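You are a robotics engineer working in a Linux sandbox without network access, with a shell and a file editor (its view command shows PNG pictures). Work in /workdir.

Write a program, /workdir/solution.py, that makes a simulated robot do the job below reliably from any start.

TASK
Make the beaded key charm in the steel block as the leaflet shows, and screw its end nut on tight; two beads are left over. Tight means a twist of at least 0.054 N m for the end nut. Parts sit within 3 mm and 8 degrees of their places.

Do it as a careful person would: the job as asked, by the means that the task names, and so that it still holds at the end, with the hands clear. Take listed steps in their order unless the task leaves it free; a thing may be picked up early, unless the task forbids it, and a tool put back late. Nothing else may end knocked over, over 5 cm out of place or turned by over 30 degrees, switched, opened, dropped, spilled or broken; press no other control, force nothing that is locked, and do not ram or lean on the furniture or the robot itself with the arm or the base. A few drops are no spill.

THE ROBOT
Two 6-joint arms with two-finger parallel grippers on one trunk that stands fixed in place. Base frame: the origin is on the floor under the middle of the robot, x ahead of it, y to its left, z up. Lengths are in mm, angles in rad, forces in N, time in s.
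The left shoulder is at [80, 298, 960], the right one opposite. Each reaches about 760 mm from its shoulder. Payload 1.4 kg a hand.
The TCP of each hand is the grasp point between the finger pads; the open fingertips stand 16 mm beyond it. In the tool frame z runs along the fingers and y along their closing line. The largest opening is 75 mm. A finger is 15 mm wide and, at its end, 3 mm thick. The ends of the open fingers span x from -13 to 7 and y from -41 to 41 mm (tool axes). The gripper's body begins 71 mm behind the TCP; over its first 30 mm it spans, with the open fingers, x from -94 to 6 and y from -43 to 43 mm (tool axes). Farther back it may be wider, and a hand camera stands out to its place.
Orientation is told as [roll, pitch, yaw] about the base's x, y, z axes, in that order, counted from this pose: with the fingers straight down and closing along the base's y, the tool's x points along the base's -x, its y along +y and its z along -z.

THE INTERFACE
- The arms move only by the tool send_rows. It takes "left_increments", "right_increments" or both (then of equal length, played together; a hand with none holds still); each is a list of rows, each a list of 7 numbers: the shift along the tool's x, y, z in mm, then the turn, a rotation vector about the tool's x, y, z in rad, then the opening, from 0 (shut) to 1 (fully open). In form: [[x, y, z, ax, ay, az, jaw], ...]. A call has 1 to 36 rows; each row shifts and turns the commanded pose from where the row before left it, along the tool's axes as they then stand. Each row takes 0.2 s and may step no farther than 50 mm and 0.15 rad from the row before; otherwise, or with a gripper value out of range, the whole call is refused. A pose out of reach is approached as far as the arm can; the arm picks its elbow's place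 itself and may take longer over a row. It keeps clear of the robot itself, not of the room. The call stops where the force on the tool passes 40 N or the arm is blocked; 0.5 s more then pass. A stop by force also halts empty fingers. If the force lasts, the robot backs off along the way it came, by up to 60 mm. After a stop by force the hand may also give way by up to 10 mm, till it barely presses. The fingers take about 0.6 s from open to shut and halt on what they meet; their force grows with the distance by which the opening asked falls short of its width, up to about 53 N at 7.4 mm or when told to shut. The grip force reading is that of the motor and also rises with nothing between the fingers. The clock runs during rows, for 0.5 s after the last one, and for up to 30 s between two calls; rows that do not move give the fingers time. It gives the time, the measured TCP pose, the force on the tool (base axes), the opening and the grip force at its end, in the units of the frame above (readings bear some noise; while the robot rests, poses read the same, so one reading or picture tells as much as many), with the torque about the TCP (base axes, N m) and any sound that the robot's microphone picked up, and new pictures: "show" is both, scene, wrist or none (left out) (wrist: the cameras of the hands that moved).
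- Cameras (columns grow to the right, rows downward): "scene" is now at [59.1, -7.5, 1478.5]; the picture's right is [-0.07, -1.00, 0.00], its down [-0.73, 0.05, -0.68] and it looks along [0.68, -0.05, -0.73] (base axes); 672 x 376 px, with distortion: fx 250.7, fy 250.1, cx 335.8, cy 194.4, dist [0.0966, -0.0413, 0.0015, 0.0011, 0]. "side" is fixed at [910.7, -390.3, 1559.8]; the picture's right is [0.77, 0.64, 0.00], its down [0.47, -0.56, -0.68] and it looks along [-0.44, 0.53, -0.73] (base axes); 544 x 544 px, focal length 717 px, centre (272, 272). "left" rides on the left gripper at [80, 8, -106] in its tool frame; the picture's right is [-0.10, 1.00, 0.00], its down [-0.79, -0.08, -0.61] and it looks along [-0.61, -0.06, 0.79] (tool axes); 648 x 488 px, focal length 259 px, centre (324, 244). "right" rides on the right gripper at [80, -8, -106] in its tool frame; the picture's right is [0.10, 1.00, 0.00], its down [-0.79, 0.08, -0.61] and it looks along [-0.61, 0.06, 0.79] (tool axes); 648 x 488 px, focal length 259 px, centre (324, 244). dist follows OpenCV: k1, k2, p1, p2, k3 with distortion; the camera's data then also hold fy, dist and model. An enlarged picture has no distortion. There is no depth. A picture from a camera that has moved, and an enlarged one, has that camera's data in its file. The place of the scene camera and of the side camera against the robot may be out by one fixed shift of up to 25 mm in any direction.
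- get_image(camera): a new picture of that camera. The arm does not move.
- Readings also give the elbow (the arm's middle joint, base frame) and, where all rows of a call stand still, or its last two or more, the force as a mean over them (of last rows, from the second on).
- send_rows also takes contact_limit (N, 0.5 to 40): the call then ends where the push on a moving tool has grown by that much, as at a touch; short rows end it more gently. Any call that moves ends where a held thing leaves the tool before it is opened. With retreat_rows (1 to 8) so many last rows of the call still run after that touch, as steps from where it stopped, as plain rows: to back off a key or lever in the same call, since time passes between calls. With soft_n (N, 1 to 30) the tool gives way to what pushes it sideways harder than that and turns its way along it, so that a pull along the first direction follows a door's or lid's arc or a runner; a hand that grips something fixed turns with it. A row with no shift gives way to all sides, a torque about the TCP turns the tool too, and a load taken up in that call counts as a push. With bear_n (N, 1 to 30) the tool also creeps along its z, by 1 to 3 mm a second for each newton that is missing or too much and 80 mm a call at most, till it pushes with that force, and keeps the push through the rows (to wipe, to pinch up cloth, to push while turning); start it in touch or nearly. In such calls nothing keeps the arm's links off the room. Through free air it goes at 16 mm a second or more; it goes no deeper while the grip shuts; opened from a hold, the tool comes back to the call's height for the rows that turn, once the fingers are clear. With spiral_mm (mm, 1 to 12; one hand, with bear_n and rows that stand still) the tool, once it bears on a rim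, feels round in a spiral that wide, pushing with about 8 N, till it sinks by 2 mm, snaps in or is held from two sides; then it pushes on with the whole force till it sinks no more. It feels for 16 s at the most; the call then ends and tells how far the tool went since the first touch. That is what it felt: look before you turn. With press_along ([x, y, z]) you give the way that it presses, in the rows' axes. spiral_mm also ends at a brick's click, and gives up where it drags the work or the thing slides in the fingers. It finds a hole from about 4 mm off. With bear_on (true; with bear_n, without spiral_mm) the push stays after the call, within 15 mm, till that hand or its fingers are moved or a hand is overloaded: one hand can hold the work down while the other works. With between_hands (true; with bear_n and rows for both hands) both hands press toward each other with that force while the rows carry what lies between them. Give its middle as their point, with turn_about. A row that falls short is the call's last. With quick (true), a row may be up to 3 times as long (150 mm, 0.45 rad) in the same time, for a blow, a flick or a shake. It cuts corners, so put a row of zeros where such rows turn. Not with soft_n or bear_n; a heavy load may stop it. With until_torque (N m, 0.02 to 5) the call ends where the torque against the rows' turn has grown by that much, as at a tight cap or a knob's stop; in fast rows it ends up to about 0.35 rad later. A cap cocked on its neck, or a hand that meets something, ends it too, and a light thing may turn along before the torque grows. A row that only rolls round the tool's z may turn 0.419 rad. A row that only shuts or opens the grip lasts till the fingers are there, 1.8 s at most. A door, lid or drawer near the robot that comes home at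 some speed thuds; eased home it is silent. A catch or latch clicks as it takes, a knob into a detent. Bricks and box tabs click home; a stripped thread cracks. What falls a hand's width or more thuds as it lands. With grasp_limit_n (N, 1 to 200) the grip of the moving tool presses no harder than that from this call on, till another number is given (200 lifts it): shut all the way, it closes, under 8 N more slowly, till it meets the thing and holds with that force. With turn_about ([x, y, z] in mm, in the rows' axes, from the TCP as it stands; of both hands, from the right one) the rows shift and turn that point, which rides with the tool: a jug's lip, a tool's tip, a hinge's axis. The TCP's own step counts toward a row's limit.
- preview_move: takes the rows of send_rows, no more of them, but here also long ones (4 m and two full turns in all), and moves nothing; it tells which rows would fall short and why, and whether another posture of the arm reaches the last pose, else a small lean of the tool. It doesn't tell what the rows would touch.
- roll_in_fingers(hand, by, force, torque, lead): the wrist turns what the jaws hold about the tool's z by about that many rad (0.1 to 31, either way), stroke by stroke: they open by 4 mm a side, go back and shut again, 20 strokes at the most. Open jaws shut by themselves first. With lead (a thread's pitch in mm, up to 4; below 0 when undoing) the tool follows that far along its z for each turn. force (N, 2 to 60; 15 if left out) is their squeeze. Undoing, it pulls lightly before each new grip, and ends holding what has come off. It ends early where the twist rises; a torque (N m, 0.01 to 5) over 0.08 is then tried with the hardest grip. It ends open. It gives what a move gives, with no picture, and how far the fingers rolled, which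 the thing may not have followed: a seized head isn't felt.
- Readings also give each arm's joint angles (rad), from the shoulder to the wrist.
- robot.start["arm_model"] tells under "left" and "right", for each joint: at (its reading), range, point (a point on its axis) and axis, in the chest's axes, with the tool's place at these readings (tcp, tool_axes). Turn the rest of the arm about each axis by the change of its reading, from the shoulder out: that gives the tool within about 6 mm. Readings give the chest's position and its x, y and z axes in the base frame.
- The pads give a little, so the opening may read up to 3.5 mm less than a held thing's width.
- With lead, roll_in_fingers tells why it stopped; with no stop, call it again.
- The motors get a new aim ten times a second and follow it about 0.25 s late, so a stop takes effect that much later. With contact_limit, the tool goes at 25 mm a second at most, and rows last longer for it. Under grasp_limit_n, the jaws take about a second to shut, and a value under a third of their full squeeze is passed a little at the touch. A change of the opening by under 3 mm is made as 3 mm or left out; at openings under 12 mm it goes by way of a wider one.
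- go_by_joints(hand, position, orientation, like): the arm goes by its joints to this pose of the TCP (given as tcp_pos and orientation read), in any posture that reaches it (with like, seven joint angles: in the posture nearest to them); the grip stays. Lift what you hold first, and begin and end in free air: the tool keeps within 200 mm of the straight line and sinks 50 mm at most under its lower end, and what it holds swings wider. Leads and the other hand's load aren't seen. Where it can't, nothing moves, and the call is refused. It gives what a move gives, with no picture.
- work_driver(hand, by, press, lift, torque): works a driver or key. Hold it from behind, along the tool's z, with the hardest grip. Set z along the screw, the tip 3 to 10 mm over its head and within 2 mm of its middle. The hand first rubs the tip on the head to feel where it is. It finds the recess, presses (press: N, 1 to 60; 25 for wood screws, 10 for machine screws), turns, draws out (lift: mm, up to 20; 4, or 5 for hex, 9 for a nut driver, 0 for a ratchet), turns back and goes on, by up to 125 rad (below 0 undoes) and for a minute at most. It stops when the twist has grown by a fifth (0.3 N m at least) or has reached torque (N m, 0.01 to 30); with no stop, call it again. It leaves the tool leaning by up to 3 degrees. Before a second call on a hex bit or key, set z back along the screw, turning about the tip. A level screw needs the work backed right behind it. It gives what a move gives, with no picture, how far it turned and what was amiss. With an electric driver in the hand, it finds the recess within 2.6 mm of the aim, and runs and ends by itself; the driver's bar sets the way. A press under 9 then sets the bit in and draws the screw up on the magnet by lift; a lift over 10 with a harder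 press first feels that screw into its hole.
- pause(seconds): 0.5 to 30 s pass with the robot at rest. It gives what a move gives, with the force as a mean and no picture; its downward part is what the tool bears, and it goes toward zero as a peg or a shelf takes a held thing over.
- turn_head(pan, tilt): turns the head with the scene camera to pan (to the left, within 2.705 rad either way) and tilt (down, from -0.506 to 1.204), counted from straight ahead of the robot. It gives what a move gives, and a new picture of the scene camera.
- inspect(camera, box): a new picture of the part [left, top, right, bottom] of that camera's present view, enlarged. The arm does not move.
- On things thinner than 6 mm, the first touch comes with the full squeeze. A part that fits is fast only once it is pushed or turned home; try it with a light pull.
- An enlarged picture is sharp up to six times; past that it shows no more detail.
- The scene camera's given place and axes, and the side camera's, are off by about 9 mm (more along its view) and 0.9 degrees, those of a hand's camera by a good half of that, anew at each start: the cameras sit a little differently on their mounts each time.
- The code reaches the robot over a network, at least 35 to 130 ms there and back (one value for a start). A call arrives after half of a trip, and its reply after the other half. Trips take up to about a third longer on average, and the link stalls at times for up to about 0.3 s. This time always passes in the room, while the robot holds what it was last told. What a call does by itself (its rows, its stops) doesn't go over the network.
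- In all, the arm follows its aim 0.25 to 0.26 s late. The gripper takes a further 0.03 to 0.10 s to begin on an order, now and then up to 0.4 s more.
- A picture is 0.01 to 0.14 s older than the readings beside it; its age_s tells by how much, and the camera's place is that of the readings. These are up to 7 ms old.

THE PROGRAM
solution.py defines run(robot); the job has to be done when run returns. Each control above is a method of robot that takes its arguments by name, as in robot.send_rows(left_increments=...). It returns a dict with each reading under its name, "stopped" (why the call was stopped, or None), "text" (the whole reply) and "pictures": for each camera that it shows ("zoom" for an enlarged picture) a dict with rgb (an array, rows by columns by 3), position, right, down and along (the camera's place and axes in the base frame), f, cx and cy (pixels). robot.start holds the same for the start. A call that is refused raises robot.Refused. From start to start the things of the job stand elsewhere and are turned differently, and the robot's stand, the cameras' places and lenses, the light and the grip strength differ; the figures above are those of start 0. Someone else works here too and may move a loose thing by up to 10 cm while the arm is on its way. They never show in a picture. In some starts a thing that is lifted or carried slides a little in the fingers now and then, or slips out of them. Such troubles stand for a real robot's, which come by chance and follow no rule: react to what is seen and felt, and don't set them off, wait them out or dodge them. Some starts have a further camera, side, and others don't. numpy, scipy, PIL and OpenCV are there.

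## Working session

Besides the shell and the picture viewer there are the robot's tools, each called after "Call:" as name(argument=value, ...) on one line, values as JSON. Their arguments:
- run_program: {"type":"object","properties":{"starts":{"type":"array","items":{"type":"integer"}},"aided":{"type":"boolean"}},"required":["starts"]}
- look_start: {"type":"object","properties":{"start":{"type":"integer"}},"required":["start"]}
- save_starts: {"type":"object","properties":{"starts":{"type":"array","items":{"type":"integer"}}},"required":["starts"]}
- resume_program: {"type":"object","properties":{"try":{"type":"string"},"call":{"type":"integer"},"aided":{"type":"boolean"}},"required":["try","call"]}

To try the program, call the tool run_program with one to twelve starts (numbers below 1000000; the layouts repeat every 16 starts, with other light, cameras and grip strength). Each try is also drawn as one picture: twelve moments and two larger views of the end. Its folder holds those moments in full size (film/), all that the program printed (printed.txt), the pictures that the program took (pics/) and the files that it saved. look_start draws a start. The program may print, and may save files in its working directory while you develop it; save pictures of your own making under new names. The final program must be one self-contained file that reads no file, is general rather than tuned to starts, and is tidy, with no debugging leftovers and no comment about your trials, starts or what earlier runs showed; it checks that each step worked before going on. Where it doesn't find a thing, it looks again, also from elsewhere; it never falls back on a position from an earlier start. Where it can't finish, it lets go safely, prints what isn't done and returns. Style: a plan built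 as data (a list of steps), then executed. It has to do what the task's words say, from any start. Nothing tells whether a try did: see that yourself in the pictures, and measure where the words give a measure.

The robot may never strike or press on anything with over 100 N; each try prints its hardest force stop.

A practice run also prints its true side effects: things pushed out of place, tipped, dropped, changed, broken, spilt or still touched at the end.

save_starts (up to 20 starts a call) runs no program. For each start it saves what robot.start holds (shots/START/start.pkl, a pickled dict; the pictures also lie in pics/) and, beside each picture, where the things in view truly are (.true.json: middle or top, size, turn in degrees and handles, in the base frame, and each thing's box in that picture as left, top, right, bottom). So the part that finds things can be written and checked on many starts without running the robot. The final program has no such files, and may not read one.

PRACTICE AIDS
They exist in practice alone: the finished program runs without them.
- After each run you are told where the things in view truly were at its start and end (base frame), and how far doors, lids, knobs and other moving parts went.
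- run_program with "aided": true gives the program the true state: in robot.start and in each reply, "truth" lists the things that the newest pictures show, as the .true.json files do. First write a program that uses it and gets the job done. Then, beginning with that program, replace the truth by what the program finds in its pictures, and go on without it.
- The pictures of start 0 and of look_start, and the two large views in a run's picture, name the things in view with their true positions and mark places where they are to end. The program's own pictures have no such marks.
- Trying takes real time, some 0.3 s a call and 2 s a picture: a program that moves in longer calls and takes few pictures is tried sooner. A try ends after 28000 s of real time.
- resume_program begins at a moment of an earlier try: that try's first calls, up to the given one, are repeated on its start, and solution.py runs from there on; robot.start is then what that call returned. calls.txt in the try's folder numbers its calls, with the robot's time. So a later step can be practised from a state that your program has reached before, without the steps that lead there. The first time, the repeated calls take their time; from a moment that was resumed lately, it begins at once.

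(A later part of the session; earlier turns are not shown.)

```bash
cd /workdir && cat src/10_geometry.py src/20_vision.py src/30_things.py
```

```text
"""Makes the beaded key charm: bar into the block, seven beads onto it, end nut screwed tight.

The head camera finds the things. Each arm's true geometry is then measured against the block and
the boards. Every part is measured again from close by before it is taken, and once more in the
fingers, by both hand cameras, before it is put in its place. Lengths are in mm.
"""
from contextlib import suppress
from dataclasses import dataclass, field
from functools import cached_property, lru_cache

import cv2
import numpy as np
from numpy.lib.stride_tricks import sliding_window_view
from scipy.optimize import linear_sum_assignment
from scipy.spatial.distance import cdist
from scipy.spatial.transform import Rotation

# ---------------------------------------------------------------------------------- geometry

EYE = np.eye(3)
UP = EYE[2]
DOWNWARD = np.diag([-1.0, 1.0, -1.0])
TABLE = 740.0
rad = np.radians


class Trouble(Exception):
    """A step did not work; it may work when it is tried afresh."""


class Setback(Trouble):
    """The step before has come undone."""


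def norm(v):
    return np.linalg.norm(v, axis=-1)


def unit(v):
    return v / np.maximum(norm(v), 1e-9)[..., None]


def dot(a, b):
    return (a * b).sum(-1)


def rotate(R, v):
    return np.einsum('...ij,...j->...i', R, v)


def about(axis, angle):
    """Turns about the x (0), y (1) or z (2) axis, by one angle or by an array of them."""
    R = np.zeros(np.shape(angle) + (3, 3))
    i, j = (axis + 1) % 3, (axis + 2) % 3
    R[..., axis, axis] = 1
    R[..., i, i] = R[..., j, j] = np.cos(angle)
    R[..., j, i] = np.sin(angle)
    R[..., i, j] = -R[..., j, i]
    return R


def turn(vector):
    return Rotation.from_rotvec(vector).as_matrix()


def turn_of(R):
    return Rotation.from_matrix(R).as_rotvec()


def swing(a, b):
    """The shortest turn that takes the direction a to the direction b."""
    axis = np.cross(a, b)
    return turn(unit(axis) * np.arctan2(norm(axis), dot(a, b))[..., None])


def degrees_between(a, b):
    return np.degrees(np.arccos(np.clip(dot(unit(a), unit(b)), -1, 1)))


def heading(v):
    return np.arctan2(v[..., 1], v[..., 0])


def hand(yaw, lean, roll=0.0):
    """Tool axes for fingers that lean out of the vertical toward the heading yaw (all in rad)."""
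    return about(2, yaw) @ about(1, -np.asarray(lean)) @ about(0, roll) @ DOWNWARD


def grid(*ranges):
    """All combinations of the ranges, as one flat array for each."""
    return [g.ravel() for g in np.meshgrid(*ranges, indexing='ij')]


class Pose:
    """A rigid frame, or an array of them: place p and axes R."""

    def __init__(self, p, R=EYE):
        p, R = np.asarray(p, float), np.asarray(R, float)
        count = np.broadcast_shapes(p.shape[:-1], R.shape[:-2])
        self.p, self.R = np.broadcast_to(p, count + (3,)), np.broadcast_to(R, count + (3, 3))

    def __matmul__(self, other):
        return Pose(self.p + rotate(self.R, other.p), self.R @ other.R)

    def __getitem__(self, index):
        return Pose(self.p[index], self.R[index])

    def __len__(self):
        return len(self.p)

    @property
    def z(self):
        return self.R[..., 2]

    def inverse(self):
        back = np.swapaxes(self.R, -1, -2)
        return Pose(-rotate(back, self.p), back)

    def at(self, point):
        return self.p + rotate(self.R, np.asarray(point, float))

    def place(self, points):
        return self.p[..., None, :] + points @ np.swapaxes(self.R, -1, -2)

    def local(self, points):
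        return (points - self.p) @ self.R

    def moved(self, shift):
        return Pose(self.p + shift, self.R)

    def turned(self, R, centre):
        return Pose(centre + rotate(R, self.p - centre), R @ self.R)

    def nudged(self, step):
        """Shifted by step[:3] and turned by step[3:], both in the frame's own axes."""
        return self @ Pose(step[:3], turn(step[3:]))

    def toward(self, other, share):
        return Pose(self.p + share * (other.p - self.p), self.R @ turn(share * turn_of(self.R.T @ other.R)))


# ---------------------------------------------------------------------------------- the arms

SIDES = {'left': 1, 'right': -1}
SHOULDER, UPPER_ARM, FOREARM, WRIST = 20.0, 264.0, np.array([245.0, 0, 60]), 74.0
FLANGE_TO_TCP = np.array([-44.0, 0, -166.3])
JOINT_LOW = np.array([-2.0, -1.536, -1.536, -3.107, -1.536, -2.059])
JOINT_HIGH = np.array([2.0, 2.059, 1.3, -0.035, 1.536, 2.059])
FULL_OPENING = 75.0


def arm_base(side):
    return np.array([60.0, 300.0 * SIDES[side], 960.0])


def arm_chain(side, q):
    """Shoulder, elbow, both wrist joints and the tool's pose at the joint angles q."""
    R = about(2, q[..., 0])
    points = [arm_base(side) + SHOULDER * R[..., 0]]
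    for joint, link in ((1, UPPER_ARM * UP), (2, FOREARM), (3, -WRIST * UP)):
        R = R @ about(1, q[..., joint])
        points.append(points[-1] + R @ link)
    R = R @ about(0, q[..., 4]) @ about(2, q[..., 5])
    return points, Pose(points[-1] + R @ FLANGE_TO_TCP, R @ DOWNWARD)


def tool_at(side, q):
    return arm_chain(side, q)[1]


def joints_for(side, tool):
    """Joint angles, elbow up, that put the tool at a pose; nan where it is out of reach."""
    wrist = tool.at(FLANGE_TO_TCP) - arm_base(side)
    yaw = heading(wrist)
    M = about(2, -yaw) @ tool.R @ DOWNWARD
    pitch = np.arctan2(M[..., 0, 2], M[..., 2, 2])
    out = norm(wrist[..., :2]) - SHOULDER + WRIST * np.sin(pitch)
    rise = wrist[..., 2] + WRIST * np.cos(pitch)
    forearm = norm(FOREARM)
    cosine = (out ** 2 + rise ** 2 - UPPER_ARM ** 2 - forearm ** 2) / (2 * UPPER_ARM * forearm)
    bend = np.arccos(np.where(np.abs(cosine) <= 1, cosine, np.nan))
    shoulder = np.arctan2(out, rise) - np.arctan2(forearm * np.sin(bend), UPPER_ARM + forearm * np.cos(bend))
    elbow = bend - np.arctan2(FOREARM[0], FOREARM[2])
    return np.stack([yaw, shoulder, elbow, pitch - shoulder - elbow, np.arcsin(np.clip(-M[..., 1, 2], -1, 1)),
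                     np.arctan2(M[..., 1, 0], M[..., 1, 1])], -1)


def joint_room(q, stretched=-0.95):
    """How far, in rad, the tightest joint is from its limit, or the elbow from the angle that counts as stretched."""
    low = np.where(np.arange(6) == 2, stretched, JOINT_LOW)
    return np.nan_to_num(np.minimum(q - low, JOINT_HIGH - q).min(-1), nan=-1.0)


@dataclass
class Calibration:
    """How an arm truly stands against what its readings tell, and where its camera (eye) sits on the tool."""
    side: str
    eye: Pose
    errors: np.ndarray = field(default_factory=lambda: np.zeros(17))
    SPREAD = np.r_[rad([1, 1, 1, 3, 3, 3]), 10, 10, 10, rad([0.6, 0.6]), 2.5, 2.5, 2.5, rad([0.5, 0.5, 0.5])]

    def __post_init__(self):
        self.offsets, shift, tilt, slip, twist = np.split(self.errors, [6, 9, 11, 14])
        self.base = Pose(shift).turned(turn([*tilt, 0]), arm_base(self.side))
        self.twist = Pose(slip, turn(twist))

    def tool(self, q):
        return self.base @ tool_at(self.side, q + self.offsets) @ self.twist

    def joints(self, tool):
        return joints_for(self.side, self.base.inverse() @ tool @ self.twist.inverse()) - self.offsets

    def camera(self, q):
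        return self.tool(q) @ self.eye


# ---------------------------------------------------------------------------------- pictures

CHANNELS = np.array([[1 / 3, 1 / 3, 1 / 3], [0.7, -0.7, 0], [0.35, 0.35, -0.7]], np.float32)
DIRECTIONS = 24
FAINT = 0.06


def sample(image, uv):
    """The image between its pixels; zero outside it."""
    shape = uv.shape[:-1] + image.shape[2:]
    if not uv.size:
        return np.zeros(shape)
    return cv2.remap(image, uv.reshape(len(uv), -1, 2).astype(np.float32), None, cv2.INTER_LINEAR).reshape(shape)


def camera_pose(picture):
    axes = np.array([picture['right'], picture['down'], picture['along']], float).T
    left, _, right = np.linalg.svd(axes)
    return Pose(picture['position'], left @ right)


class View:
    """A picture without distortion, the pose of its camera, and which of its pixels are of use."""

    def __init__(self, rgb, pose, f, centre, free=None):
        self.rgb, self.pose, self.f, self.centre = rgb, pose, f, np.asarray(centre, float)
        self.free = np.ones(rgb.shape[:2], np.float32) if free is None else free

    @classmethod
    def of(cls, picture, pose):
        return cls(picture['rgb'].astype(np.float32), pose, picture['f'], [picture['cx'] - 0.5, picture['cy'] - 0.5])

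    def project(self, points):
        local = self.pose.local(points)
        return self.centre + self.f * local[..., :2] / np.maximum(local[..., 2:], 1)

    def ray(self, uv):
        flat = (uv - self.centre) / self.f
        return np.concatenate([flat, np.ones_like(flat[..., :1])], -1) @ self.pose.R.T

    def on_level(self, uv, height):
        ray = self.ray(uv)
        return self.pose.p + ray * ((height - self.pose.p[2]) / np.minimum(ray[..., 2], -1e-3))[..., None]

    def scale(self, point):
        """Pixels to the mm at that point."""
        return self.f / max(self.pose.local(point)[2], 1.0)

    def shows(self, points):
        return sample(self.free, self.project(np.reshape(points, (-1, 3)))) > 0.5

    def without(self, solids, margin):
        """The view less the pixels that these convex things, grown by a margin in mm, take."""
        free = self.free.copy()
        for solid in solids:
            solid = solid[self.pose.local(solid)[:, 2] > 5]
            if len(solid) > 2:
                outline = cv2.convexHull(np.round(self.project(solid)).astype(np.int32))
                cv2.fillConvexPoly(free, outline, 0)
                cv2.polylines(free, [outline], True, 0, int(2 * margin * self.scale(solid.mean(0))) + 1)
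        return View(self.rgb, self.pose, self.f, self.centre, free)

    def patch(self, point, size, scale, R=None):
        """What the camera would show round a point if it faced it, or had the axes R; size in mm."""
        R = swing(self.pose.z, unit(point - self.pose.p)) @ self.pose.R if R is None else R
        pose = Pose(self.pose.p, R)
        local = pose.local(point)
        scale = min(scale, self.scale(point) * 1.3)
        width, height = (np.broadcast_to(size, 2) * scale).astype(int)
        out = View(np.zeros((height, width, 3), np.float32), pose, scale * local[2],
                   np.array([width, height]) / 2 - scale * local[:2])
        uv = self.project(pose.p + 100 * out.ray(np.stack(np.meshgrid(np.arange(width), np.arange(height)), -1)))
        blur = 0.4 * self.scale(point) / scale
        out.rgb = sample(cv2.GaussianBlur(self.rgb, (0, 0), blur) if blur > 0.5 else self.rgb, uv)
        out.free = (sample(self.free, uv) > 0.99).astype(np.float32)
        return out

    @cached_property
    def slopes(self):
        """The picture's gradients along u and v, scaled to the height of a step; and its brightness."""
        image = cv2.GaussianBlur(self.rgb @ CHANNELS.T, (0, 0), 0.8)
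        usable = cv2.erode(self.free, np.ones((5, 5)))[..., None]
        du, dv = (0.4 * usable * cv2.Sobel(image, cv2.CV_32F, *order) for order in ((1, 0), (0, 1)))
        return du, dv, cv2.GaussianBlur(image[..., 0], (0, 0), 3) + 25

    @cached_property
    def evidence(self):
        """How much each pixel speaks for an edge: [any or bright side known, direction, v, u]."""
        du, dv, level = self.slopes
        total = np.sqrt(dot(du, du) + dot(dv, dv)) + 1e-6
        crest = cv2.dilate(total, np.ones((5, 5)))
        ridge = total / (crest + FAINT * level)
        maps = np.empty((2, DIRECTIONS) + total.shape, np.float32)
        for k in range(DIRECTIONS):
            angle = 2 * np.pi * k / DIRECTIONS
            across = du * float(np.cos(angle)) + dv * float(np.sin(angle))
            maps[0, k] = ridge * (norm(across) / total) ** 8
            maps[1, k] = maps[0, k] * np.sign(across[..., 0])
        return (maps - 0.2) * self.free


# ---------------------------------------------------------------------------------- shapes

@dataclass
class Edges:
    """Short pieces of edge. A sided one is brighter to its right; faces tell when it is in sight."""
    ends: np.ndarray
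    weight: np.ndarray
    sided: np.ndarray
    faces: np.ndarray

    def __getitem__(self, index):
        return Edges(self.ends[index], self.weight[index], self.sided[index], self.faces[index])

    @staticmethod
    def along(path, faces, weight=1.0, sided=False, step=1.0):
        """The pieces of a path of points, between faces with these normals (one pair for each leg)."""
        path = np.asarray(path, float)
        lengths = norm(np.diff(path, axis=0))
        marks = np.r_[0, np.cumsum(lengths)]
        at = np.linspace(0, marks[-1], max(int(marks[-1] / step), 1) + 1)
        points = np.stack([np.interp(at, marks, column) for column in path.T], -1)
        legs = np.searchsorted(marks, (at[1:] + at[:-1]) / 2) - 1
        return Edges(np.stack([points[:-1], points[1:]], 1), np.full(len(legs), weight), np.full(len(legs), sided),
                     np.broadcast_to(faces, (len(lengths), 2, 3))[legs])

    @staticmethod
    def joined(many):
        return Edges(*(np.concatenate([getattr(e, name) for e in many]) for name in ('ends', 'weight', 'sided', 'faces')))


@dataclass
class Shape:
    """What can be seen of a thing: the outlines of convex solids, stacked along z, and marks such as creases."""
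    solids: list
    marks: list = field(default_factory=list)
    step: float = 1.0
    dark: bool = False

    @cached_property
    def all_marks(self):
        return Edges.joined(self.marks)

    @cached_property
    def points(self):
        return np.concatenate(self.solids or [self.all_marks.ends[:, 0]])

    def edges(self, view, pose):
        """The pieces in sight, with their middles and normals in the picture; the weight goes by length."""
        eye, found, hulls = pose.local(view.pose.p), [], []
        for solid in self.solids:
            corners = view.project(pose.place(solid))
            order = cv2.convexHull(corners.astype(np.float32), returnPoints=False)[:, 0]
            hulls.append(corners[np.r_[order, order[0]]])
            found.append(Edges.along(solid[np.r_[order, order[0]]], UP, sided=self.dark, step=self.step))
        if self.marks:
            marks = self.all_marks
            found.append(marks[dot(marks.faces, unit(eye - marks.ends[:, :1])).min(1) > 0.12])
        edges = Edges.joined(found)
        uv = view.project(pose.place(edges.ends))
        for solid, hull in zip(self.solids, hulls) if len(hulls) > 1 else ():
            low, high, z = solid[:, 2].min(), solid[:, 2].max(), edges.ends[:, 0, 2]
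            beyond = (z < low + 0.01) & (eye[2] > low) | (z > high - 0.01) & (eye[2] < high)
            inside = dot(uv.mean(1)[:, None] - hull[1:], unit(np.diff(hull, axis=0)[:, ::-1] * [1, -1])).max(1) < -1
            edges, uv = edges[~(beyond & inside)], uv[~(beyond & inside)]
        run = uv[:, 1] - uv[:, 0]
        edges.weight = edges.weight * norm(run) / view.scale(pose.p)
        return edges, uv.mean(1), unit(run[:, ::-1] * [1, -1])


def ring(radius, z, sides=32):
    """A closed polygon about the z axis, clockwise from above; radius is that of its flats."""
    angle = -2 * np.pi * (np.arange(sides + 1) + 0.5) / sides
    reach = radius / np.cos(np.pi / sides) if sides < 16 else radius
    return np.stack([reach * np.cos(angle), reach * np.sin(angle), np.full(sides + 1, z)], -1)


def rectangle(length, width, z):
    return ring(0.5, z, 4) * [length, width, 1]


def prism(length, width, low, high):
    return np.concatenate([rectangle(length, width, low), rectangle(length, width, high)])


def lathe(profile, sides=32):
    return np.concatenate([ring(radius, z, sides) for radius, z in profile])


def creases(rings, weight, step=1.0):
    """The creases of a solid that is made of these rings, from the bottom up, and has flat ends."""
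    rings = np.array(rings)
    walls = unit(np.cross(np.diff(rings, axis=0)[:, :-1], np.diff(rings, axis=1)[:-1]))
    caps = np.broadcast_to(UP, walls.shape[1:])[None]
    normals = np.concatenate([-caps, walls, caps])
    marks = [Edges.along(path, np.stack(normals[k:k + 2], 1), weight, step=step) for k, path in enumerate(rings)]
    if walls.shape[1] < 16:
        marks += [Edges.along(rings[:, k], walls[:, [k - 1, k]], weight, step=step) for k in range(walls.shape[1])]
    return marks


def mouth(path, end, weight=1.5, step=0.7):
    """The rim of a dark opening in the upper (end 1) or lower (-1) face."""
    return Edges.along(path[::end], end * UP, weight, True, step)


# ---------------------------------------------------------------------------------- finding and fitting

def search(view, shape, poses, reach):
    """Slides the shape over the picture by up to reach mm (or so far across and so far down), in each of the poses.

    Gives the best score for each, and the poses shifted to where they had it.
    """
    pixels = (np.broadcast_to(reach, 2) * view.scale(poses.p[0])).astype(int)
    padded = np.pad(view.evidence, [(0, 0), (0, 0)] + [(n + 1, n + 1) for n in pixels[::-1]])
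    windows = sliding_window_view(padded, 2 * pixels[::-1] + 1, axis=(2, 3))
    limit = np.array(windows.shape[3:1:-1]) - 1
    scores, shifts = np.zeros(len(poses)), np.zeros((len(poses), 3))
    for k in range(len(poses)):
        edges, uv, normal = shape.edges(view, poses[k])
        u, v = np.clip(np.round(uv).astype(int) + 1, 0, limit).T
        direction = np.round(heading(normal) * DIRECTIONS / (2 * np.pi)).astype(int) % DIRECTIONS
        total = np.tensordot(edges.weight.astype(np.float32), windows[edges.sided.astype(int), direction, v, u], 1)
        _, scores[k], _, where = cv2.minMaxLoc(total)
        shifts[k, :2] = (np.array(where) - pixels) / view.scale(poses.p[k])
    return scores, poses.moved(shifts @ view.pose.R.T)


@dataclass
class Match:
    """Points of a shape and the picture's edges that they belong on."""
    view: View
    points: np.ndarray
    targets: np.ndarray
    normals: np.ndarray
    weight: np.ndarray
    length: float

    def misses(self, pose):
        return dot(self.view.project(pose.place(self.points)) - self.targets, self.normals)

    def support(self, pose):
        """The length of edge, in mm, that the picture bears out."""
        return (self.weight * np.exp(-0.5 * self.misses(pose) ** 2)).sum()


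def match(view, shape, pose, reach):
    """For each piece of the shape's edges, the likeliest edge in the picture within reach pixels."""
    edges, uv, normal = shape.edges(view, pose)
    steps = np.arange(-reach - 1, reach + 1.1, 0.5)
    line = uv[:, None] + steps[:, None] * normal[:, None]
    du, dv, level = (sample(image, line) for image in view.slopes)
    across = du * normal[:, None, :1] + dv * normal[:, None, 1:]
    strength = norm(across)
    merit = strength / (strength + FAINT * level + 1e-6) * (strength ** 2 / (dot(du, du) + dot(dv, dv) + 1e-6)) ** 4
    merit[edges.sided[:, None] & (across[..., 0] < 0)] = 0
    before, here, after = strength[:, :-2], strength[:, 1:-1], strength[:, 2:]
    merit = merit[:, 1:-1] * ((here >= before) & (here > after))
    best = np.arange(len(uv)), (merit * np.exp(-0.5 * (steps[1:-1] / reach) ** 2)).argmax(1)
    offset = steps[1:-1][best[1]] + 0.25 * ((after - before) / np.maximum(2 * here - before - after, 1e-6))[best]
    return Match(view, edges.ends.mean(1), uv + offset[:, None] * normal, normal, edges.weight * merit[best],
                 (edges.weight * sample(view.free, uv)).sum())


def solve(misses, weight, x, spread, noise, rounds=3):
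    """Robust least squares in x, which is expected near 0 with the given spread."""
    for _ in range(rounds):
        error = misses(x)
        slope = np.stack([misses(x + 1e-4 * s * e) - error for s, e in zip(spread, np.eye(len(x)))], 1) / 1e-4
        step = np.zeros(len(x))
        for _ in range(4):
            trust = weight / (noise ** 2 + (error + slope @ step) ** 2)
            step = -np.linalg.solve(slope.T @ (trust[:, None] * slope) + np.eye(len(x)),
                                    slope.T @ (trust * error) + x / spread)
        x = x + step * spread
    return x


def fit(sights, poses, spread, reaches=(6, 4, 2.5, 1.5)):
    """Draws shapes onto the edges of pictures. sights are pairs of view and shape; poses(x) has a pose for each."""
    spread = np.asarray(spread, float)
    x = np.zeros(len(spread))
    for reach in reaches:
        matches = [match(view, shape, pose, reach) for (view, shape), pose in zip(sights, poses(x))]
        weight = np.concatenate([m.weight / (4 * shape.step) for m, (_, shape) in zip(matches, sights)])
        x = solve(lambda x: np.concatenate([m.misses(pose) for m, pose in zip(matches, poses(x))]),
                  weight, x, spread, reach / 3, rounds=1)
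    return x, matches


@dataclass
class Seen:
    """A thing as several views show it: its pose in each, and the share of its edges that each bears out."""
    views: list
    poses: Pose
    quality: np.ndarray
    score: float

    @property
    def sights(self):
        return unit(self.poses.p - np.array([view.pose.p for view in self.views]))


def observe(views, shape, guesses, reach, freedom=0.12, tries=4):
    """Finds a shape, turned alike in all views, within reach mm of one of the guessed poses (one reach, or two for each view)."""
    points = guesses[::max(len(guesses) // 20, 1)].place(shape.points).reshape(-1, 3)
    middle = (points.min(0) + points.max(0)) / 2
    size = 2 * (norm(points - middle).max() + np.max(reach) + 3)
    fine = [view.patch(middle, size, 6) for view in views]
    found = [search(view.patch(middle, size, 2.5), shape, guesses, its_reach)
             for view, its_reach in zip(fine, np.broadcast_to(reach, (len(views), 2)))]
    totals = sum(scores for scores, _ in found)
    results = []
    for _ in range(min(tries, len(guesses))):
        best = totals.argmax()
        totals[np.einsum('kij,ij->k', guesses.R, guesses.R[best]) > 1 + 2 * np.cos(2 * freedom)] -= 1e3
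        start = Pose([poses.p[best] for _, poses in found], guesses.R[best])
        axes = np.array([view.pose.R for view in fine])

        def poses(x):
            return Pose(start.p + rotate(axes, x[3:].reshape(-1, 3)), turn(x[:3]) @ start.R)

        x, matches = fit([(view, shape) for view in fine], poses, np.r_[[freedom] * 3, [2, 2, 3] * len(views)])
        support = np.array([m.support(pose) for m, pose in zip(matches, poses(x))])
        length = np.array([m.length for m in matches])
        results.append(Seen(fine, poses(x), support / np.maximum(length, 20), (support - 0.2 * length).sum()))
    return max(results, key=lambda seen: seen.score)


def fuse(points, directions, along, across):
    """The likeliest place, from points that are each known to within along in their direction and across else."""
    outer = directions[:, :, None] * directions[:, None, :]
    trust = outer / np.reshape(along, (-1, 1, 1)) ** 2 + (EYE - outer) / np.reshape(across, (-1, 1, 1)) ** 2
    return np.linalg.solve(trust.sum(0), rotate(trust, points).sum(0))


def triangulate(points, sights):
    """Where two lines of sight through these points cross as seen from above, and how high each is there."""
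    ahead = np.linalg.solve(sights[:, :2].T * [1, -1], (points[1] - points[0])[:2])
    crossing = points + ahead[:, None] * sights
    return crossing[0, :2], crossing[:, 2]


# ---------------------------------------------------------------------------------- the things of the job

BLOCK_SIZE, BOARD_SIZE = (80.0, 60.0, 28.0), (150.0, 130.0, 6.0)
STAND = np.array([-40.0, 37.0, 22.0])
BORE, NUT_BORE = 2.55, 2.2
SLOT = mouth(rectangle(17, 5, BLOCK_SIZE[2]), 1, 1.0, 2.0)
BLOCK = Shape([prism(*BLOCK_SIZE[:2], 0, BLOCK_SIZE[2])],
              creases([rectangle(*BLOCK_SIZE[:2], z) for z in (0, BLOCK_SIZE[2])], 1.0, 4.0) + [SLOT], 4.0)
BLOCK_TOP = Shape([rectangle(*BLOCK_SIZE)], [SLOT], 5.0)
BOARD = Shape([prism(142, 122, BOARD_SIZE[2] - 1, BOARD_SIZE[2])], step=6.0, dark=True)


def on_table(x, y, yaw):
    return Pose([x, y, TABLE], about(2, yaw))


def slid(pose, step):
    """A pose shifted by step[:2] on the table and turned by step[2] about the vertical."""
    return Pose(pose.p + [step[0], step[1], 0], about(2, step[2]) @ pose.R)


def hole(end, height, sides=32):
    return mouth(ring(BORE if sides > 6 else 2.3, end * (height / 2 - 0.8), sides), end)


def chamfered(radius, height, flat, band, sides=32):
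    """A bead with a straight band round its middle and a chamfer from there to each flat end."""
    rings = [ring(r, z, sides) for r, z in ((flat, -height / 2), (radius, -band / 2), (radius, band / 2), (flat, height / 2))]
    return Shape([np.concatenate(rings)], creases(rings, 0.6) + [hole(end, height, sides) for end in (1, -1)])


def ball(radius, height):
    angles = np.linspace(-1, 1, 11) * np.arcsin(height / 2 / radius)
    return Shape([lathe(radius * np.stack([np.cos(angles), np.sin(angles)], 1))], [hole(end, height) for end in (1, -1)])


def directions(step, limit):
    """Evenly spread directions, up to limit degrees from the vertical."""
    return np.array([hand(yaw, rad(tilt))[:, 2] * -1 for tilt in np.arange(0, limit + 1, step)
                     for yaw in np.linspace(0, 2 * np.pi, max(1, round(360 / step * np.sin(rad(tilt)))), endpoint=False)])


@dataclass(eq=False)
class Kind:
    """A kind of part. Its z axis is the one that runs up the rod; width is what the fingers close on.

    The outline of a rounded one hardly tells how it is turned. slack is how far it can slide down in the fingers.
    """
    name: str
    shape: Shape
    width: float
    height: float
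    colour: tuple
    rounded: bool = False
    faceted: bool = False
    one_way: bool = False
    slack: float = 0.0

    @property
    def points(self):
        return self.shape.points

    @property
    def thinnest(self):
        return min(self.width, self.height)

    @property
    def middle(self):
        return 48 * UP * (self is BAR)

    @property
    def balls(self):
        """Balls that take it in: x, y, z, radius."""
        if self is BAR:
            return np.array([(0, 0, z, 9 if z < 10 else 3) for z in range(-8, 114, 12)], float)
        return np.array([(0, 0, 0, norm(self.points).max())])

    @cached_property
    def turns(self):
        """All ways in which it may be turned, as far as they look different."""
        axes = swing(UP, unit(directions(12.85, 180 if self.one_way else 90) + [1e-6, 0, 0]))
        return (axes[:, None] @ about(2, rad(np.arange(0, 60, 15) if self.faceted else [0]))).reshape(-1, 3, 3)


NUT_PROFILE = [(5, -7.5), (7, -6.2), (8, -3.6), (8, 2.5), (7, 5.3), (4.7, 6.8), (2.5, 7.5)]
BRASS = Kind('brass spacer bead', chamfered(8, 10, 6, 6), 15.5, 10, (0.17, -0.52, -0.25))
BIRCH = Kind('round birch bead', ball(10.5, 18), 20.5, 18, (0.15, -0.26, -0.15), rounded=True)
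TEAL = Kind('teal faceted bead', chamfered(10, 17, 6.5, 9, 6), 20, 17, (-0.82, 0.07, -0.55), faceted=True)
WHITE = Kind('white disc bead', chamfered(12.5, 11, 10.5, 7), 24.5, 11, (-0.03, 0.02, 0.3))
RED = Kind('round red bead', ball(9.5, 16), 18.5, 16, (0.95, 0.05, -0.8), rounded=True)
WALNUT = Kind('walnut barrel bead', chamfered(8, 20, 5.5, 15), 15.5, 20, (0.26, -0.15, -1.0))
BLUE = Kind('round blue bead', ball(10, 17), 19.5, 17, (-0.31, 0.58, -0.65), rounded=True)
YELLOW = Kind('yellow faceted bead', chamfered(9, 15, 5.8, 8, 6), 18, 15, (0.21, -1.06, -0.35), faceted=True)
NUT = Kind('end nut', Shape([lathe(NUT_PROFILE)], [mouth(ring(NUT_BORE, -6.7), -1)]), 15.5, 15, (0, 0, -0.2),
           rounded=True, one_way=True)

ROD, TAB, COLLAR, THREAD = 113.0, 15.7, 3.0, 7.0
PITCH, THREAD_TURNS, NUT_ENDS = 0.7, 6, 0.7


def rod(low, high=ROD):
    """The bar's rod between two heights over the underside of its collar."""
    return lathe([(2, low), (2, high - 1), (1.2, high)], 16)


def bar_shape(length):
    """The bar's tab with its eye, its collar and so much of its rod."""
    tab = np.array([rectangle(width, 4, z) for width, z in ((10, -TAB), (16, 3 - TAB), (16, 0))])
    corners = [Edges.along(tab[:, k], np.sign(tab[0, k]) * EYE[:2]) for k in range(4)]
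    eye = [Edges.along(ring(3.6, 2 * face)[:, [0, 2, 1]] - 8.3 * UP, face * EYE[1]) for face in (1, -1)]
    collar = [ring(radius, z) for radius, z in ((8, 0), (8, COLLAR - 0.6), (7.4, COLLAR))]
    return Shape([np.concatenate(tab), np.concatenate(collar), rod(COLLAR, length)], corners + eye + creases(collar, 0.6))


def slot_rim(chamfer, facing):
    """The inner (facing -1) or outer (1) rim of the slot's mouth; it bounds the dark on the far or the near side."""
    path = rectangle(16.6 + 2 * chamfer, 4.7 + 2 * chamfer, chamfer - 0.4)
    return Edges.along(path, facing * unit(np.cross(UP, np.diff(path, axis=0)))[:, None], 1.0, True, 0.5)


BAR = Kind('charm bar', bar_shape(ROD), 4, ROD + TAB, (0, 0, 0), one_way=True, slack=65)
BAR_FOOT = bar_shape(30)
STANDING_BAR = Shape(BAR.shape.solids[1:], step=2.0)
LYING_BAR = Shape(BAR.shape.solids, step=3.0)
OPEN_SLOT = Shape([], [slot_rim(0, -1), slot_rim(0.4, 1)])
SEATED_BAR = Shape(BAR_FOOT.solids[1:])

BEADS = [BRASS, BIRCH, TEAL, WHITE, RED, WALNUT, BRASS]
CHARM = [BAR, *BEADS, NUT]
LEFT_OVER = [BLUE, YELLOW]
```

```bash
cd /workdir && cat src/40_survey.py src/50_calibration.py src/60_room.py
```

```text
# ---------------------------------------------------------------------------------- the survey

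PLAN_AXES = about(2, np.pi / 2) @ DOWNWARD


def find_flat(view, top, shape, near, reach, boards):
    """The block or a board within reach mm of a place, from its top face: shape, pose and match. None if not there."""
    plan = view.patch(near + top.points[:, 2].max() * UP, 2 * np.array(reach) + 200, 0.35, PLAN_AXES)
    plan = plan.without([pose.place(prism(*BOARD_SIZE[:2], 0, BOARD_SIZE[2])) for _, pose, _ in boards], 4)
    scores, poses = search(plan, top, Pose(near, about(2, rad(np.arange(0, 180, 4)))), reach)
    start = poses[scores.argmax()]
    sight = unit(start.p - view.pose.p)
    x, (found,) = fit([(view, shape)], lambda x: [slid(start, x).moved(x[3] * sight)], (5, 5, 0.1, 40), (5, 4, 2.5, 1.5))
    seen = found.support(slid(start, x).moved(x[3] * sight)) > 0.33 * max(found.length, 100)
    return (shape, slid(start, x), found) if seen else None


def find_landmarks(view, middle, block_near=None):
    """The block and both boards; at first the block is sought between the boards. None unless all three are there."""
    boards = []
    for _ in range(2):
        board = find_flat(view, BOARD, BOARD, middle, (480, 280), boards)
        if board is None:
            return None
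        boards.append(board)
    near = (boards[0][1].p + boards[1][1].p) / 2 if block_near is None else block_near
    block = find_flat(view, BLOCK_TOP, BLOCK, near, (120, 120), boards)
    return block and [block, *boards]


LEAFLET_CORNERS = np.array([(40, 210, 130), (0, 210, 0), (0, -210, 0), (40, -210, 130)], float)
LEAFLET = Shape([], [Edges.along(LEAFLET_CORNERS, -EYE[0], 1.0, True, 6.0)], 6.0)


def find_leaflet(view, block):
    """The pose of the middle of the leaflet's foot; None if no leaflet stands near."""
    middle = block.p + [200, 0, 0]
    plan = view.patch(middle + [100, 0, 0], (1000, 700), 0.6, PLAN_AXES)
    scores, poses = search(plan, LEAFLET, Pose(middle, about(2, rad(np.arange(-35, 36, 1.5)))), 160)
    start = poses[scores.argmax()]
    x, (found,) = fit([(view, LEAFLET)], lambda x: [slid(start, x)], (5, 5, 0.03), (4, 2.5))
    return slid(start, x) if found.weight.sum() > 0.3 * found.length else None


@dataclass
class Spot:
    """Something about as round and as large as a bead."""
    view: View
    place: np.ndarray
    roundness: float
    colour: np.ndarray


def colour_at(view, place, grey):
    """Redness, blueness and brightness round a place, against the colour grey of the table."""
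    u, v = grid(*[np.linspace(-5, 5, 9) * view.scale(place)] * 2)
    red, green, blue = np.log((np.median(sample(view.rgb, view.project(place) + np.stack([u, v], 1)), 0) + 10) / (grey + 10))
    return np.array([red - green, blue - green, (red + green + blue) / 3])


def colour_misfit(kind, colour):
    """How unlike a kind a colour is; about 1 for the right kind."""
    wanted = np.array(kind.colour)
    return norm((colour - wanted) / np.r_[0.07 + 0.17 * np.abs(wanted[:2]), 0.35])


def gleam(view):
    """How evenly the picture, at a pixel to the mm, brightens toward each pixel: near 1 on a shiny ball, 0.5 on a line."""
    du, dv, level = view.slopes
    slope = np.stack([du[..., 0], dv[..., 0]], -1) / level[..., None]
    slope /= norm(slope)[..., None] + 0.03
    v, u = np.mgrid[-7:8, -7:8]
    distance = np.hypot(u, v)
    weight = ((distance > 1.5) & (distance < 6.5)) / np.maximum(distance, 1) ** 2
    return -sum(cv2.filter2D(slope[..., k], -1, way * weight) for k, way in enumerate((u, v))) / (weight * distance).sum()


def round_spots(view, grey, room):
    patch = view.patch(view.on_level(np.array(view.free.shape[::-1]) / 2, TABLE), 520, 1.0)
    evidence = np.pad(patch.evidence[0], ((0, 0), (16, 16), (16, 16)))
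    height, width = patch.free.shape
    best = np.zeros((height, width), np.float32)
    for radius in np.arange(6.5, 14, 0.75):
        total = np.zeros_like(best)
        for k in range(DIRECTIONS):
            u, v = np.round(16 + radius * about(2, 2 * np.pi * k / DIRECTIONS)[:2, 0]).astype(int)
            total += evidence[k, v:v + height, u:u + width]
        best = np.maximum(best, total / DIRECTIONS)
    best += np.maximum(cv2.dilate(gleam(patch), np.ones((7, 7))) - 0.5, 0)
    best = cv2.GaussianBlur(best, (0, 0), 0.8) * cv2.erode(patch.free, np.ones((13, 13)))
    v, u = np.nonzero((best == cv2.dilate(best, np.ones((15, 15)))) & (best > 0.07))
    places = room.on_ground(patch, np.stack([u, v], 1), 8)
    return [Spot(view, place, roundness, colour_at(view, place, grey)) for place, roundness in zip(places, best[v, u])]


def distinct(spots):
    kept = []
    for spot in sorted(spots, key=lambda s: -s.roundness):
        if all(norm(spot.place - other.place) > 12 for other in kept):
            kept.append(spot)
    return kept[:30]


def find_thread(view, tip, reach):
    """The likeliest places for the rod's tip within reach mm of a guess, from the ribs of its thread over the smooth shaft."""
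    sight = unit(tip - view.pose.p)
    right = unit(np.cross(sight, UP))
    base = tip - THREAD * UP + 2 * np.cross(right, UP)
    patch = view.patch(base, (2 * reach + 10, 2 * reach + 44), 8, np.stack([right, np.cross(sight, right), sight], 1))
    across = patch.scale(base)
    along = across * norm(sight[:2])
    grey = cv2.GaussianBlur(np.log(patch.rgb.mean(-1) + 25), (0, 0), 0.2 * across, sigmaY=0.5)
    ribs = np.abs(grey - cv2.GaussianBlur(grey, (1, 0), 0, sigmaY=0.3 * along))
    ribs = np.log(np.clip(cv2.GaussianBlur(ribs, (1, 0), 0, sigmaY=0.2 * along) / 0.004, 1, 10))
    ribs[cv2.erode(patch.free, np.ones((9, 5))) == 0] = 0.8

    def mean(image, middle, width, top, bottom):
        shift = np.float32([[1, 0, -middle * across], [0, 1, -(top + bottom) / 2 * along]])
        return cv2.warpAffine(cv2.blur(image, (int(width * across) | 1, int((bottom - top) * along) | 1)), shift, image.shape[::-1])

    score = (mean(ribs, 0, 3.6, -5.5, 0) - mean(ribs, 0, 3, 0, 8) + (mean(ribs, 0, 3.6, -1.5, 0) - mean(ribs, 0, 3, 0, 1.5)) / 2
             + sum(1.5 * mean(patch.evidence[0, 0], side, 0.6, 0, 14) for side in (-2, 2)))
    (u, v), du, dv = np.round(patch.project(base)).astype(int), int(reach * across), int(reach * along)
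    score = score[v - dv:v + dv + 1, u - du:u + du + 1]
    v, u = np.nonzero((score == cv2.dilate(score, np.ones((2 * dv + 1, int(6 * across))))) & (score > 1.6))
    return [tip + right * (u[k] - du) / across - UP * (v[k] - dv) / along for k in np.argsort(-score[v, u])[:3]]


def find_hole(kind, view, centre):
    """The axes of a rounded part, if the view shows the sharp rim of its dark hole; else None."""
    grey = np.log(cv2.GaussianBlur(view.rgb.mean(-1), (0, 0), 0.15 * view.scale(centre)) + 10)
    axes = directions(3, 180)
    poses = Pose(centre, swing(UP, axes[dot(axes, unit(centre - view.pose.p)) > 0.3]))
    radius, z = NUT_BORE if kind is NUT else BORE, 0.8 - kind.height / 2
    inside, outside = (view.project(poses.place(ring(*rim, 16))) for rim in ((radius - 0.5, z), (radius + 0.5, z - 0.4)))
    step = np.percentile((sample(grey, outside) - sample(grey, inside)) * sample(view.free, inside), 30, axis=1)
    return poses.R[step.argmax()] if step.max() > 0.3 else None


def find_standing_bar(views, boards):
    """The pose of the bar if it is in the stand, which is on one of the boards, toward one end or the other; else None."""
    upright = swing(UP, directions(3, 9))
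    stands = [board @ Pose(STAND * [end, end, 1]) for board in boards for end in (1, -1)]
    found = [(observe([view], STANDING_BAR, Pose(stand.p, upright), 7, 0.02, 1), stand)
             for stand in stands for view in views if view.shows([stand.p, stand.p + 50 * UP]).all()]
    seen, stand = max(found, key=lambda option: option[0].score, default=(None, None))
    return stand if seen and seen.quality[0] > 0.35 and seen.score > 35 else None


def lying(yaw, spin, tilt=93):
    return about(2, rad(yaw)) @ about(1, rad(tilt)) @ about(2, rad(spin))


def find_fallen_bar(view, before, middle):
    """The rough pose of a bar that lies on the table in one view and did not in an earlier one; None if there is none."""
    plan, old = (v.patch(middle + 9 * UP, (1100, 560), 0.7, PLAN_AXES) for v in (view, before))
    known = np.array([cv2.dilate(evidence, np.ones((3, 3))) for evidence in old.evidence[0]])
    plan.evidence = np.minimum(plan.evidence, np.maximum(plan.evidence - np.maximum(known, 0), 0))
    scores, poses = search(plan, LYING_BAR, Pose(middle + 9 * UP, lying(np.arange(0, 360, 2), 90)), (500, 230))
    return poses[scores.argmax()] if scores.max() > 15 else None


def identify(spots, kinds, ruled_out):
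    """Which spot is which of the kinds: for each, how it is seen, or None."""
    cost, found = np.zeros((len(kinds), len(spots) + len(kinds))), {}
    for k, kind in enumerate(kinds):
        for s, spot in enumerate(spots):
            misfit = colour_misfit(kind, spot.colour)
            if misfit < 3.5 and not any(other is kind and norm(place - spot.place) < 15 for other, place in ruled_out):
                if (kind, s) not in found:
                    found[kind, s] = observe([spot.view], kind.shape, Pose(spot.place, kind.turns), 3, tries=2)
                cost[k, s] = min(0.05 * misfit ** 2 + 0.25 - found[kind, s].quality[0] - spot.roundness, 0)
    return [found[kinds[k], s] if cost[k, s] < 0 else None for k, s in zip(*linear_sum_assignment(cost))]


# ---------------------------------------------------------------------------------- measuring the robot

FINGER_OUTLINE = np.array([(-32.1, 38.3, -19.7), (-17.9, 38, -0.3), (-5.7, 38.3, 16), (6.1, 38.3, 16), (6.1, 40.2, 15.9),
                           (8.2, 44.8, -15), (10.2, 52.6, -36)])
OPEN_FINGERS = Shape([], [Edges.along((FINGER_OUTLINE * [1, s, 1])[::s], unit(EYE[0] - UP), 1.0, True) for s in (1, -1)])
HEAD_SPREAD = np.array([15, 15, 22, 0.016, 0.016, 0.016])
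LANDMARK_SPREAD = np.array([40, 40, 0.1])


def find_eye(pictures, given):
    """The camera's pose on the tool, from the open fingers, which stay dark in all of its pictures."""
    view = View.of({**pictures[0], 'rgb': np.max([p['rgb'] for p in pictures], 0)}, given)
    depths = Pose(np.arange(-16, 17, 4)[:, None] * unit(given.p))
    scores, poses = search(view.patch(np.zeros(3), (170, 100), 1.8), OPEN_FINGERS, depths, 16)
    start = poses[scores.argmax()]
    x, (found,) = fit([(view, OPEN_FINGERS)], lambda x: [start.nudged(x)], (4, 4, 4, 0.003, 0.001, 0.003), (4, 3, 2, 1.5))
    if found.support(start.nudged(x)) < 0.4 * found.length:
        raise Trouble('the fingers are not made out in the pictures')
    return start.nudged(x).inverse() @ given


def beyond_fingers(picture, pose):
    """A whole picture of a hand's camera, without the part where the hand itself is."""
    view = View.of(picture, pose)
    view.free[205:, 120:550] = 0
    return view


def fit_landmarks(view, landmarks, reaches, start=Pose(np.zeros(3))):
    """Matches all landmarks in one picture; start is the motion that takes them to where it shows them."""
    def poses(x):
        moved = start @ view.pose.nudged(x[:6]) @ view.pose.inverse()
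        return [moved @ slid(pose, x[6 + 3 * k:9 + 3 * k]) for k, (_, pose) in enumerate(landmarks)]

    spread = np.r_[10, 10, 10, 0.03, 0.03, 0.03, np.tile([1.0, 1.0, 0.005], len(landmarks))]
    x, matches = fit([(view, shape) for shape, _ in landmarks], poses, spread, reaches)
    return matches, np.array([m.support(pose) for m, pose in zip(matches, poses(x))])


def register(view, landmarks):
    """Matches the landmarks in a hand's picture whose pose is only roughly known."""
    block = landmarks[0][1]
    together = Shape([pose.place(shape.solids[0]) - block.p for shape, pose in landmarks], step=9.0, dark=True)
    pitch, yaw, roll, ahead = grid(rad([-7, 0, 7]), rad([-7, 0, 7]), rad(np.arange(-9, 10, 3)), (-25, 0, 25))
    cameras = view.pose @ Pose(ahead[:, None] * UP, turn(np.stack([pitch, yaw, roll], 1)))
    coarse = view.patch(view.pose.at([0, -150, 300]), (760, 300), 0.45, view.pose.R)
    scores, poses = search(coarse, together, cameras @ view.pose.inverse() @ Pose(block.p), 30)
    tries = [fit_landmarks(view, landmarks, (7, 5, 3, 2, 1.5), poses[k] @ Pose(-block.p)) for k in np.argsort(-scores)[:5]]
    return max(tries, key=lambda t: t[1].sum())


@dataclass
class Sighting:
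    """The landmarks as one picture shows them: from the head (side None), or from an arm at the joint angles q."""
    side: str
    q: np.ndarray
    given: Pose
    matches: list


def adjust(sightings, landmarks, arms):
    """The landmarks, the head camera's error and the arms' calibrations that agree best with all sightings."""
    sides = list(arms)
    sizes = np.cumsum([6, 3 * len(landmarks)] + [len(Calibration.SPREAD)] * len(sides))[:-1]

    def unpack(x):
        head, steps, *errors = np.split(x, sizes)
        placed = [(shape, slid(pose, step)) for (shape, pose), step in zip(landmarks, steps.reshape(-1, 3))]
        return placed, head, {side: Calibration(side, arms[side].eye, e) for side, e in zip(sides, errors)}

    def misses(x):
        placed, head, fitted = unpack(x)
        found = []
        for s in sightings:
            back = (fitted[s.side].camera(s.q) if s.side else s.given.nudged(head)).inverse()
            found.append(np.concatenate([m.misses(m.view.pose @ back @ pose) for m, (_, pose) in zip(s.matches, placed)]))
        return found

    weights = [np.concatenate([m.weight for m in s.matches]) / 50 for s in sightings]
    spread = np.concatenate([HEAD_SPREAD, np.tile(LANDMARK_SPREAD, len(landmarks))] + [Calibration.SPREAD] * len(sides))
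    x = np.zeros(len(spread))
    for noise in (20, 6, 2, 1, 1):
        x = solve(lambda x: np.concatenate(misses(x)), np.concatenate(weights), x, spread, noise, rounds=1)
    return *unpack(x), np.array([(w * (np.abs(m) < 1.5)).sum() for m, w in zip(misses(x), weights)])


# ---------------------------------------------------------------------------------- what is where

# Across a finger, from its tip back: z, least x, greatest x, thickness (tool axes).
FINGER = np.array([(16, -5.7, 6.1, 2.5), (10, -11, 6.5, 3), (3, -17, 7, 4), (-5, -24, 7.5, 5), (-15, -34, 8, 6.5),
                   (-28, -49, 9.5, 12), (-42, -72, 11, 18), (-56, -95, 12, 26), (-70, -95, 12, 30)], float)
# The rest of the hand as balls: x, y, z, radius.
HAND = np.array([(x, y, -88, 20) for x in (-80, -55, -30, -5) for y in (-40, 0, 40)]
                + [(-44, 0, z, 34) for z in (-120, -150, -180)] + [(x, 0, -122, 16) for x in (5, 30, 55)]
                + [(86, y, -117, 19) for y in (-8, 8)], float)
LINK_RADIUS = 42.0
# The robot's trunk, shoulders and neck as prisms, and how far to each side of the block the table is clear.
TRUNK = [[0, 0, 0, 190, 400, 0, 885], [40, 0, 0, 20, 300, 75, 1040], [0, 0, 0, 0, 0, 70, 2000]]
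CLEAR_WIDTH = 585.0


def finger_points(rows, opening, side, step):
    return np.array([(x, side * (opening / 2 + y), z) for z, low, high, thickness in rows
                     for x in np.linspace(low, high, int((high - low) / step(z)) + 2) for y in (0, thickness)])


def finger_solids(opening, side):
    return [finger_points(rows, opening, side, lambda z: 100) for rows in (FINGER[:5], FINGER[4:])]


@lru_cache
def hand_balls(opening):
    fingers = np.concatenate([finger_points(FINGER, opening, side, lambda z: 7 + (16 - z) / 4) for side in (1, -1)])
    return np.concatenate([np.c_[fingers, np.clip(1.5 - fingers[:, 2] / 15, 1.5, 4.5)], HAND])


def gaps(points, prisms):
    """How far points are from prisms that stand on the floor: x, y, heading, half length and width, rounding, top."""
    x, y, angle, length, width, rounding, top = np.asarray(prisms, np.float32).T
    points = points.astype(np.float32)[..., None, :]
    dx, dy = points[..., 0] - x, points[..., 1] - y
    a, b = np.abs(dx * np.cos(angle) + dy * np.sin(angle)) - length, np.abs(dy * np.cos(angle) - dx * np.sin(angle)) - width
    beside = np.hypot(np.maximum(a, 0), np.maximum(b, 0)) + np.minimum(np.maximum(a, b), 0) - rounding
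    above = points[..., 2] - top
    return (np.hypot(np.maximum(beside, 0), np.maximum(above, 0)) + np.minimum(np.maximum(beside, above), 0)).min(-1)


def box(pose, length, width, height):
    return [*pose.p[:2], heading(pose.R[:, 0]), length / 2, width / 2, 0, TABLE + height]


def post(place, radius, top):
    return [*place[:2], 0, 0, 0, radius, top]


@dataclass(eq=False)
class Part:
    """A part on the table, or in a hand (then its pose is in the tool's axes).

    Of a studied one the hole is known; a caught one may have taken on the rod's thread, and must not be lifted.
    """
    kind: Kind
    pose: Pose
    studied: bool = False
    caught: bool = False
    taken_at: Pose = None
    mishaps: int = 0

    def prisms(self):
        if self.kind is BAR:
            return [post(p, 9 if z < 10 else 4, p[2] + 4) for z in range(-12, 114, 10) for p in [self.pose.at(z * UP)]]
        points = self.pose.place(self.kind.points)
        return [post(self.pose.p, norm((points - self.pose.p)[:, :2]).max(), points[:, 2].max())]

    @property
    def standing(self):
        return self.kind is BAR and self.pose.z[2] > 0.9

    @property
    def middle(self):
        return self.pose.at(self.kind.middle)

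    def balls(self):
        return np.c_[self.pose.place(self.kind.balls[:, :3]), self.kind.balls[:, 3]]


@dataclass
class Room:
    """The things as they were last seen. stack lists what is in the block, from the bar up."""
    landmarks: list = field(default_factory=list)
    leaflet: Pose = None
    stand: Pose = None
    parts: list = field(default_factory=list)
    strays: list = field(default_factory=list)
    stack: list = field(default_factory=list)

    @property
    def block(self):
        return self.landmarks[0][1]

    @property
    def seat(self):
        """The bar's pose when it is in the slot."""
        return self.block.moved(BLOCK_SIZE[2] * UP)

    @property
    def beads(self):
        return self.stack[1:len(BEADS) + 1]

    @property
    def filled(self):
        """How high the beads reach over the seat."""
        return COLLAR + sum(kind.height for kind in self.beads)

    def update_landmarks(self, found):
        """Takes over the poses of those landmarks that have been moved."""
        for k, (shape, known) in enumerate(self.landmarks):
            seen = min((pose for other, pose in found if other is shape), key=lambda pose: norm(pose.p - known.p))
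            if norm(seen.p - known.p) > 5 or abs(dot(seen.R[:, 0], known.R[:, 1])) > 0.05:
                seen = slid(seen, [0, 0, np.pi * (dot(seen.R[:, 0], known.R[:, 0]) < 0)])
                if self.stand is not None and norm(self.stand.p - known.p) < 70:
                    self.stand = seen @ known.inverse() @ self.stand
                self.landmarks[k] = shape, seen

    def place_of(self, kind):
        """The pose that the next part will have."""
        height = ROD + NUT_ENDS + THREAD_TURNS * PITCH if kind is NUT else self.filled + kind.height / 2
        return self.seat.moved(UP * height * (kind is not BAR))

    def ground(self, margin=0.0):
        """The table and the boards, these made wider by a margin."""
        size = np.add(BOARD_SIZE, [2 * margin, 2 * margin, 0])
        return [[0, 0, 0, 3000, 3000, 0, TABLE]] + [box(pose, *size) for _, pose in self.landmarks[1:]]

    def level(self, points):
        """The height of the table, board or block under points."""
        flat = points * [1, 1, 0]
        on_board, on_block = (gaps(flat, prisms) for prisms in (self.ground()[1:], [box(self.block, *BLOCK_SIZE)]))
        return TABLE + np.maximum(BOARD_SIZE[2] * (on_board < -1.5), BLOCK_SIZE[2] * (on_block < -4))

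    def on_ground(self, view, uv, lift):
        """Where the lines of sight through these pixels pass so high over the table, a board or the block."""
        places = view.on_level(uv, TABLE + lift)
        for height in (TABLE + BOARD_SIZE[2], TABLE + BLOCK_SIZE[2]):
            higher = view.on_level(uv, height + lift)
            places = np.where((self.level(higher) >= height)[:, None], higher, places)
        return places

    def resting(self, kind, pose):
        """The pose lowered or raised until the part just lies on the ground."""
        points = pose.place(kind.points)
        return pose.moved((self.level(points) - points[..., 2]).max(-1)[..., None] * UP)

    def grounded(self, kind, seen, doubt):
        """Where on the last line of sight a part lies, by its size (good to doubt mm), the other views and the ground."""
        R = seen.poses.R[0]
        for even in (np.sign(R[2, 2]) * UP, unit(R[:, 2] * [1, 1, 0])) * (kind is not BAR):
            if dot(R[:, 2], even) > np.cos(rad(11)):
                R = swing(R[:, 2], even) @ R
        places = Pose(seen.poses.p[-1] + np.arange(-30, 30, 0.25)[:, None] * seen.sights[-1], R)
        off = places.p[:, None] - seen.poses.p
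        along = dot(off, seen.sights)
        misfit = ((along / doubt) ** 2 + dot(off, off) - along ** 2).sum(1)
        height = (places.p - self.resting(kind, places).p)[:, 2]
        return places[(misfit + np.minimum((height / 1.2) ** 2, 9)).argmin()]

    def grey(self, views):
        """The colour of the bare table in these views."""
        x, y = grid(np.arange(-150, 111, 10), np.arange(-400, 401, 10))
        points = self.block.p + np.stack([x, y, 0 * x], 1)
        points = points[gaps(points, self.ground()[1:]) > 12]
        return np.median(np.concatenate([sample(view.rgb, view.project(points))[view.shows(points)] for view in views]), 0)

    def bounds(self):
        """The robot's trunk, and fences to both sides of the block."""
        return TRUNK + [[0, self.block.p[1] + (CLEAR_WIDTH + 500) * s, 0, 2000, 500, 0, 2000] for s in (1, -1)]

    def obstacles(self, without=None):
        """The bounds and all that stands on the ground."""
        prisms = self.bounds() + [box(self.block, *BLOCK_SIZE)] if self.landmarks else list(TRUNK)
        if not self.parts:
            prisms += [box(pose, *BOARD_SIZE[:2], 150) for _, pose in self.landmarks[1:] if not self.stack]
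        if self.leaflet is not None:
            prisms += [box(self.leaflet @ Pose([back + 90, 0, 0]), 180, 430, height)
                       for back, height in ((-3, 30), (5, 90), (22, 160), (42, 290))]
        if self.stand is not None:
            prisms.append(box(self.stand, 32, 16, 18))
        if self.stack:
            prisms += [post(self.seat.p, 2.5, self.seat.p[2] + ROD)]
            heights = self.seat.p[2] + COLLAR + np.cumsum([0] + [kind.height for kind in self.stack[1:]])
            prisms += [post(self.seat.p, max(kind.width / 2, 8), top) for kind, top in zip(self.stack, heights)]
        prisms += [post(place, 12, TABLE + 26) for place in self.strays]
        return prisms + [prism for part in self.parts if part is not without for prism in part.prisms()]

    def rod_top(self):
        """The upper end of the rod with the beads that are near it; its origin is the rod's tip."""
        solids, low = [], COLLAR - ROD
        for kind in self.beads:
            if low > -45:
                solids += [solid + (low + kind.height / 2) * UP for solid in kind.shape.solids]
            low += kind.height
        return Shape(solids + [rod(max(low, -40), 0)] * (NUT not in self.stack))

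    def backdrop(self):
        """The solids that a search of the table has to leave out."""
        solids = [self.seat.place(rectangle(18, 6, 0))]
        if self.leaflet is not None:
            solids.append(self.leaflet.place(np.array([(0, 210, 0), (0, -210, 0), (90, 210, 290), (90, -210, 290)], float)))
        if self.stack:
            solids += [self.seat.place(lathe([(14, 0), (14, self.filled)])), self.seat.place(rod(0))]
        return solids
```

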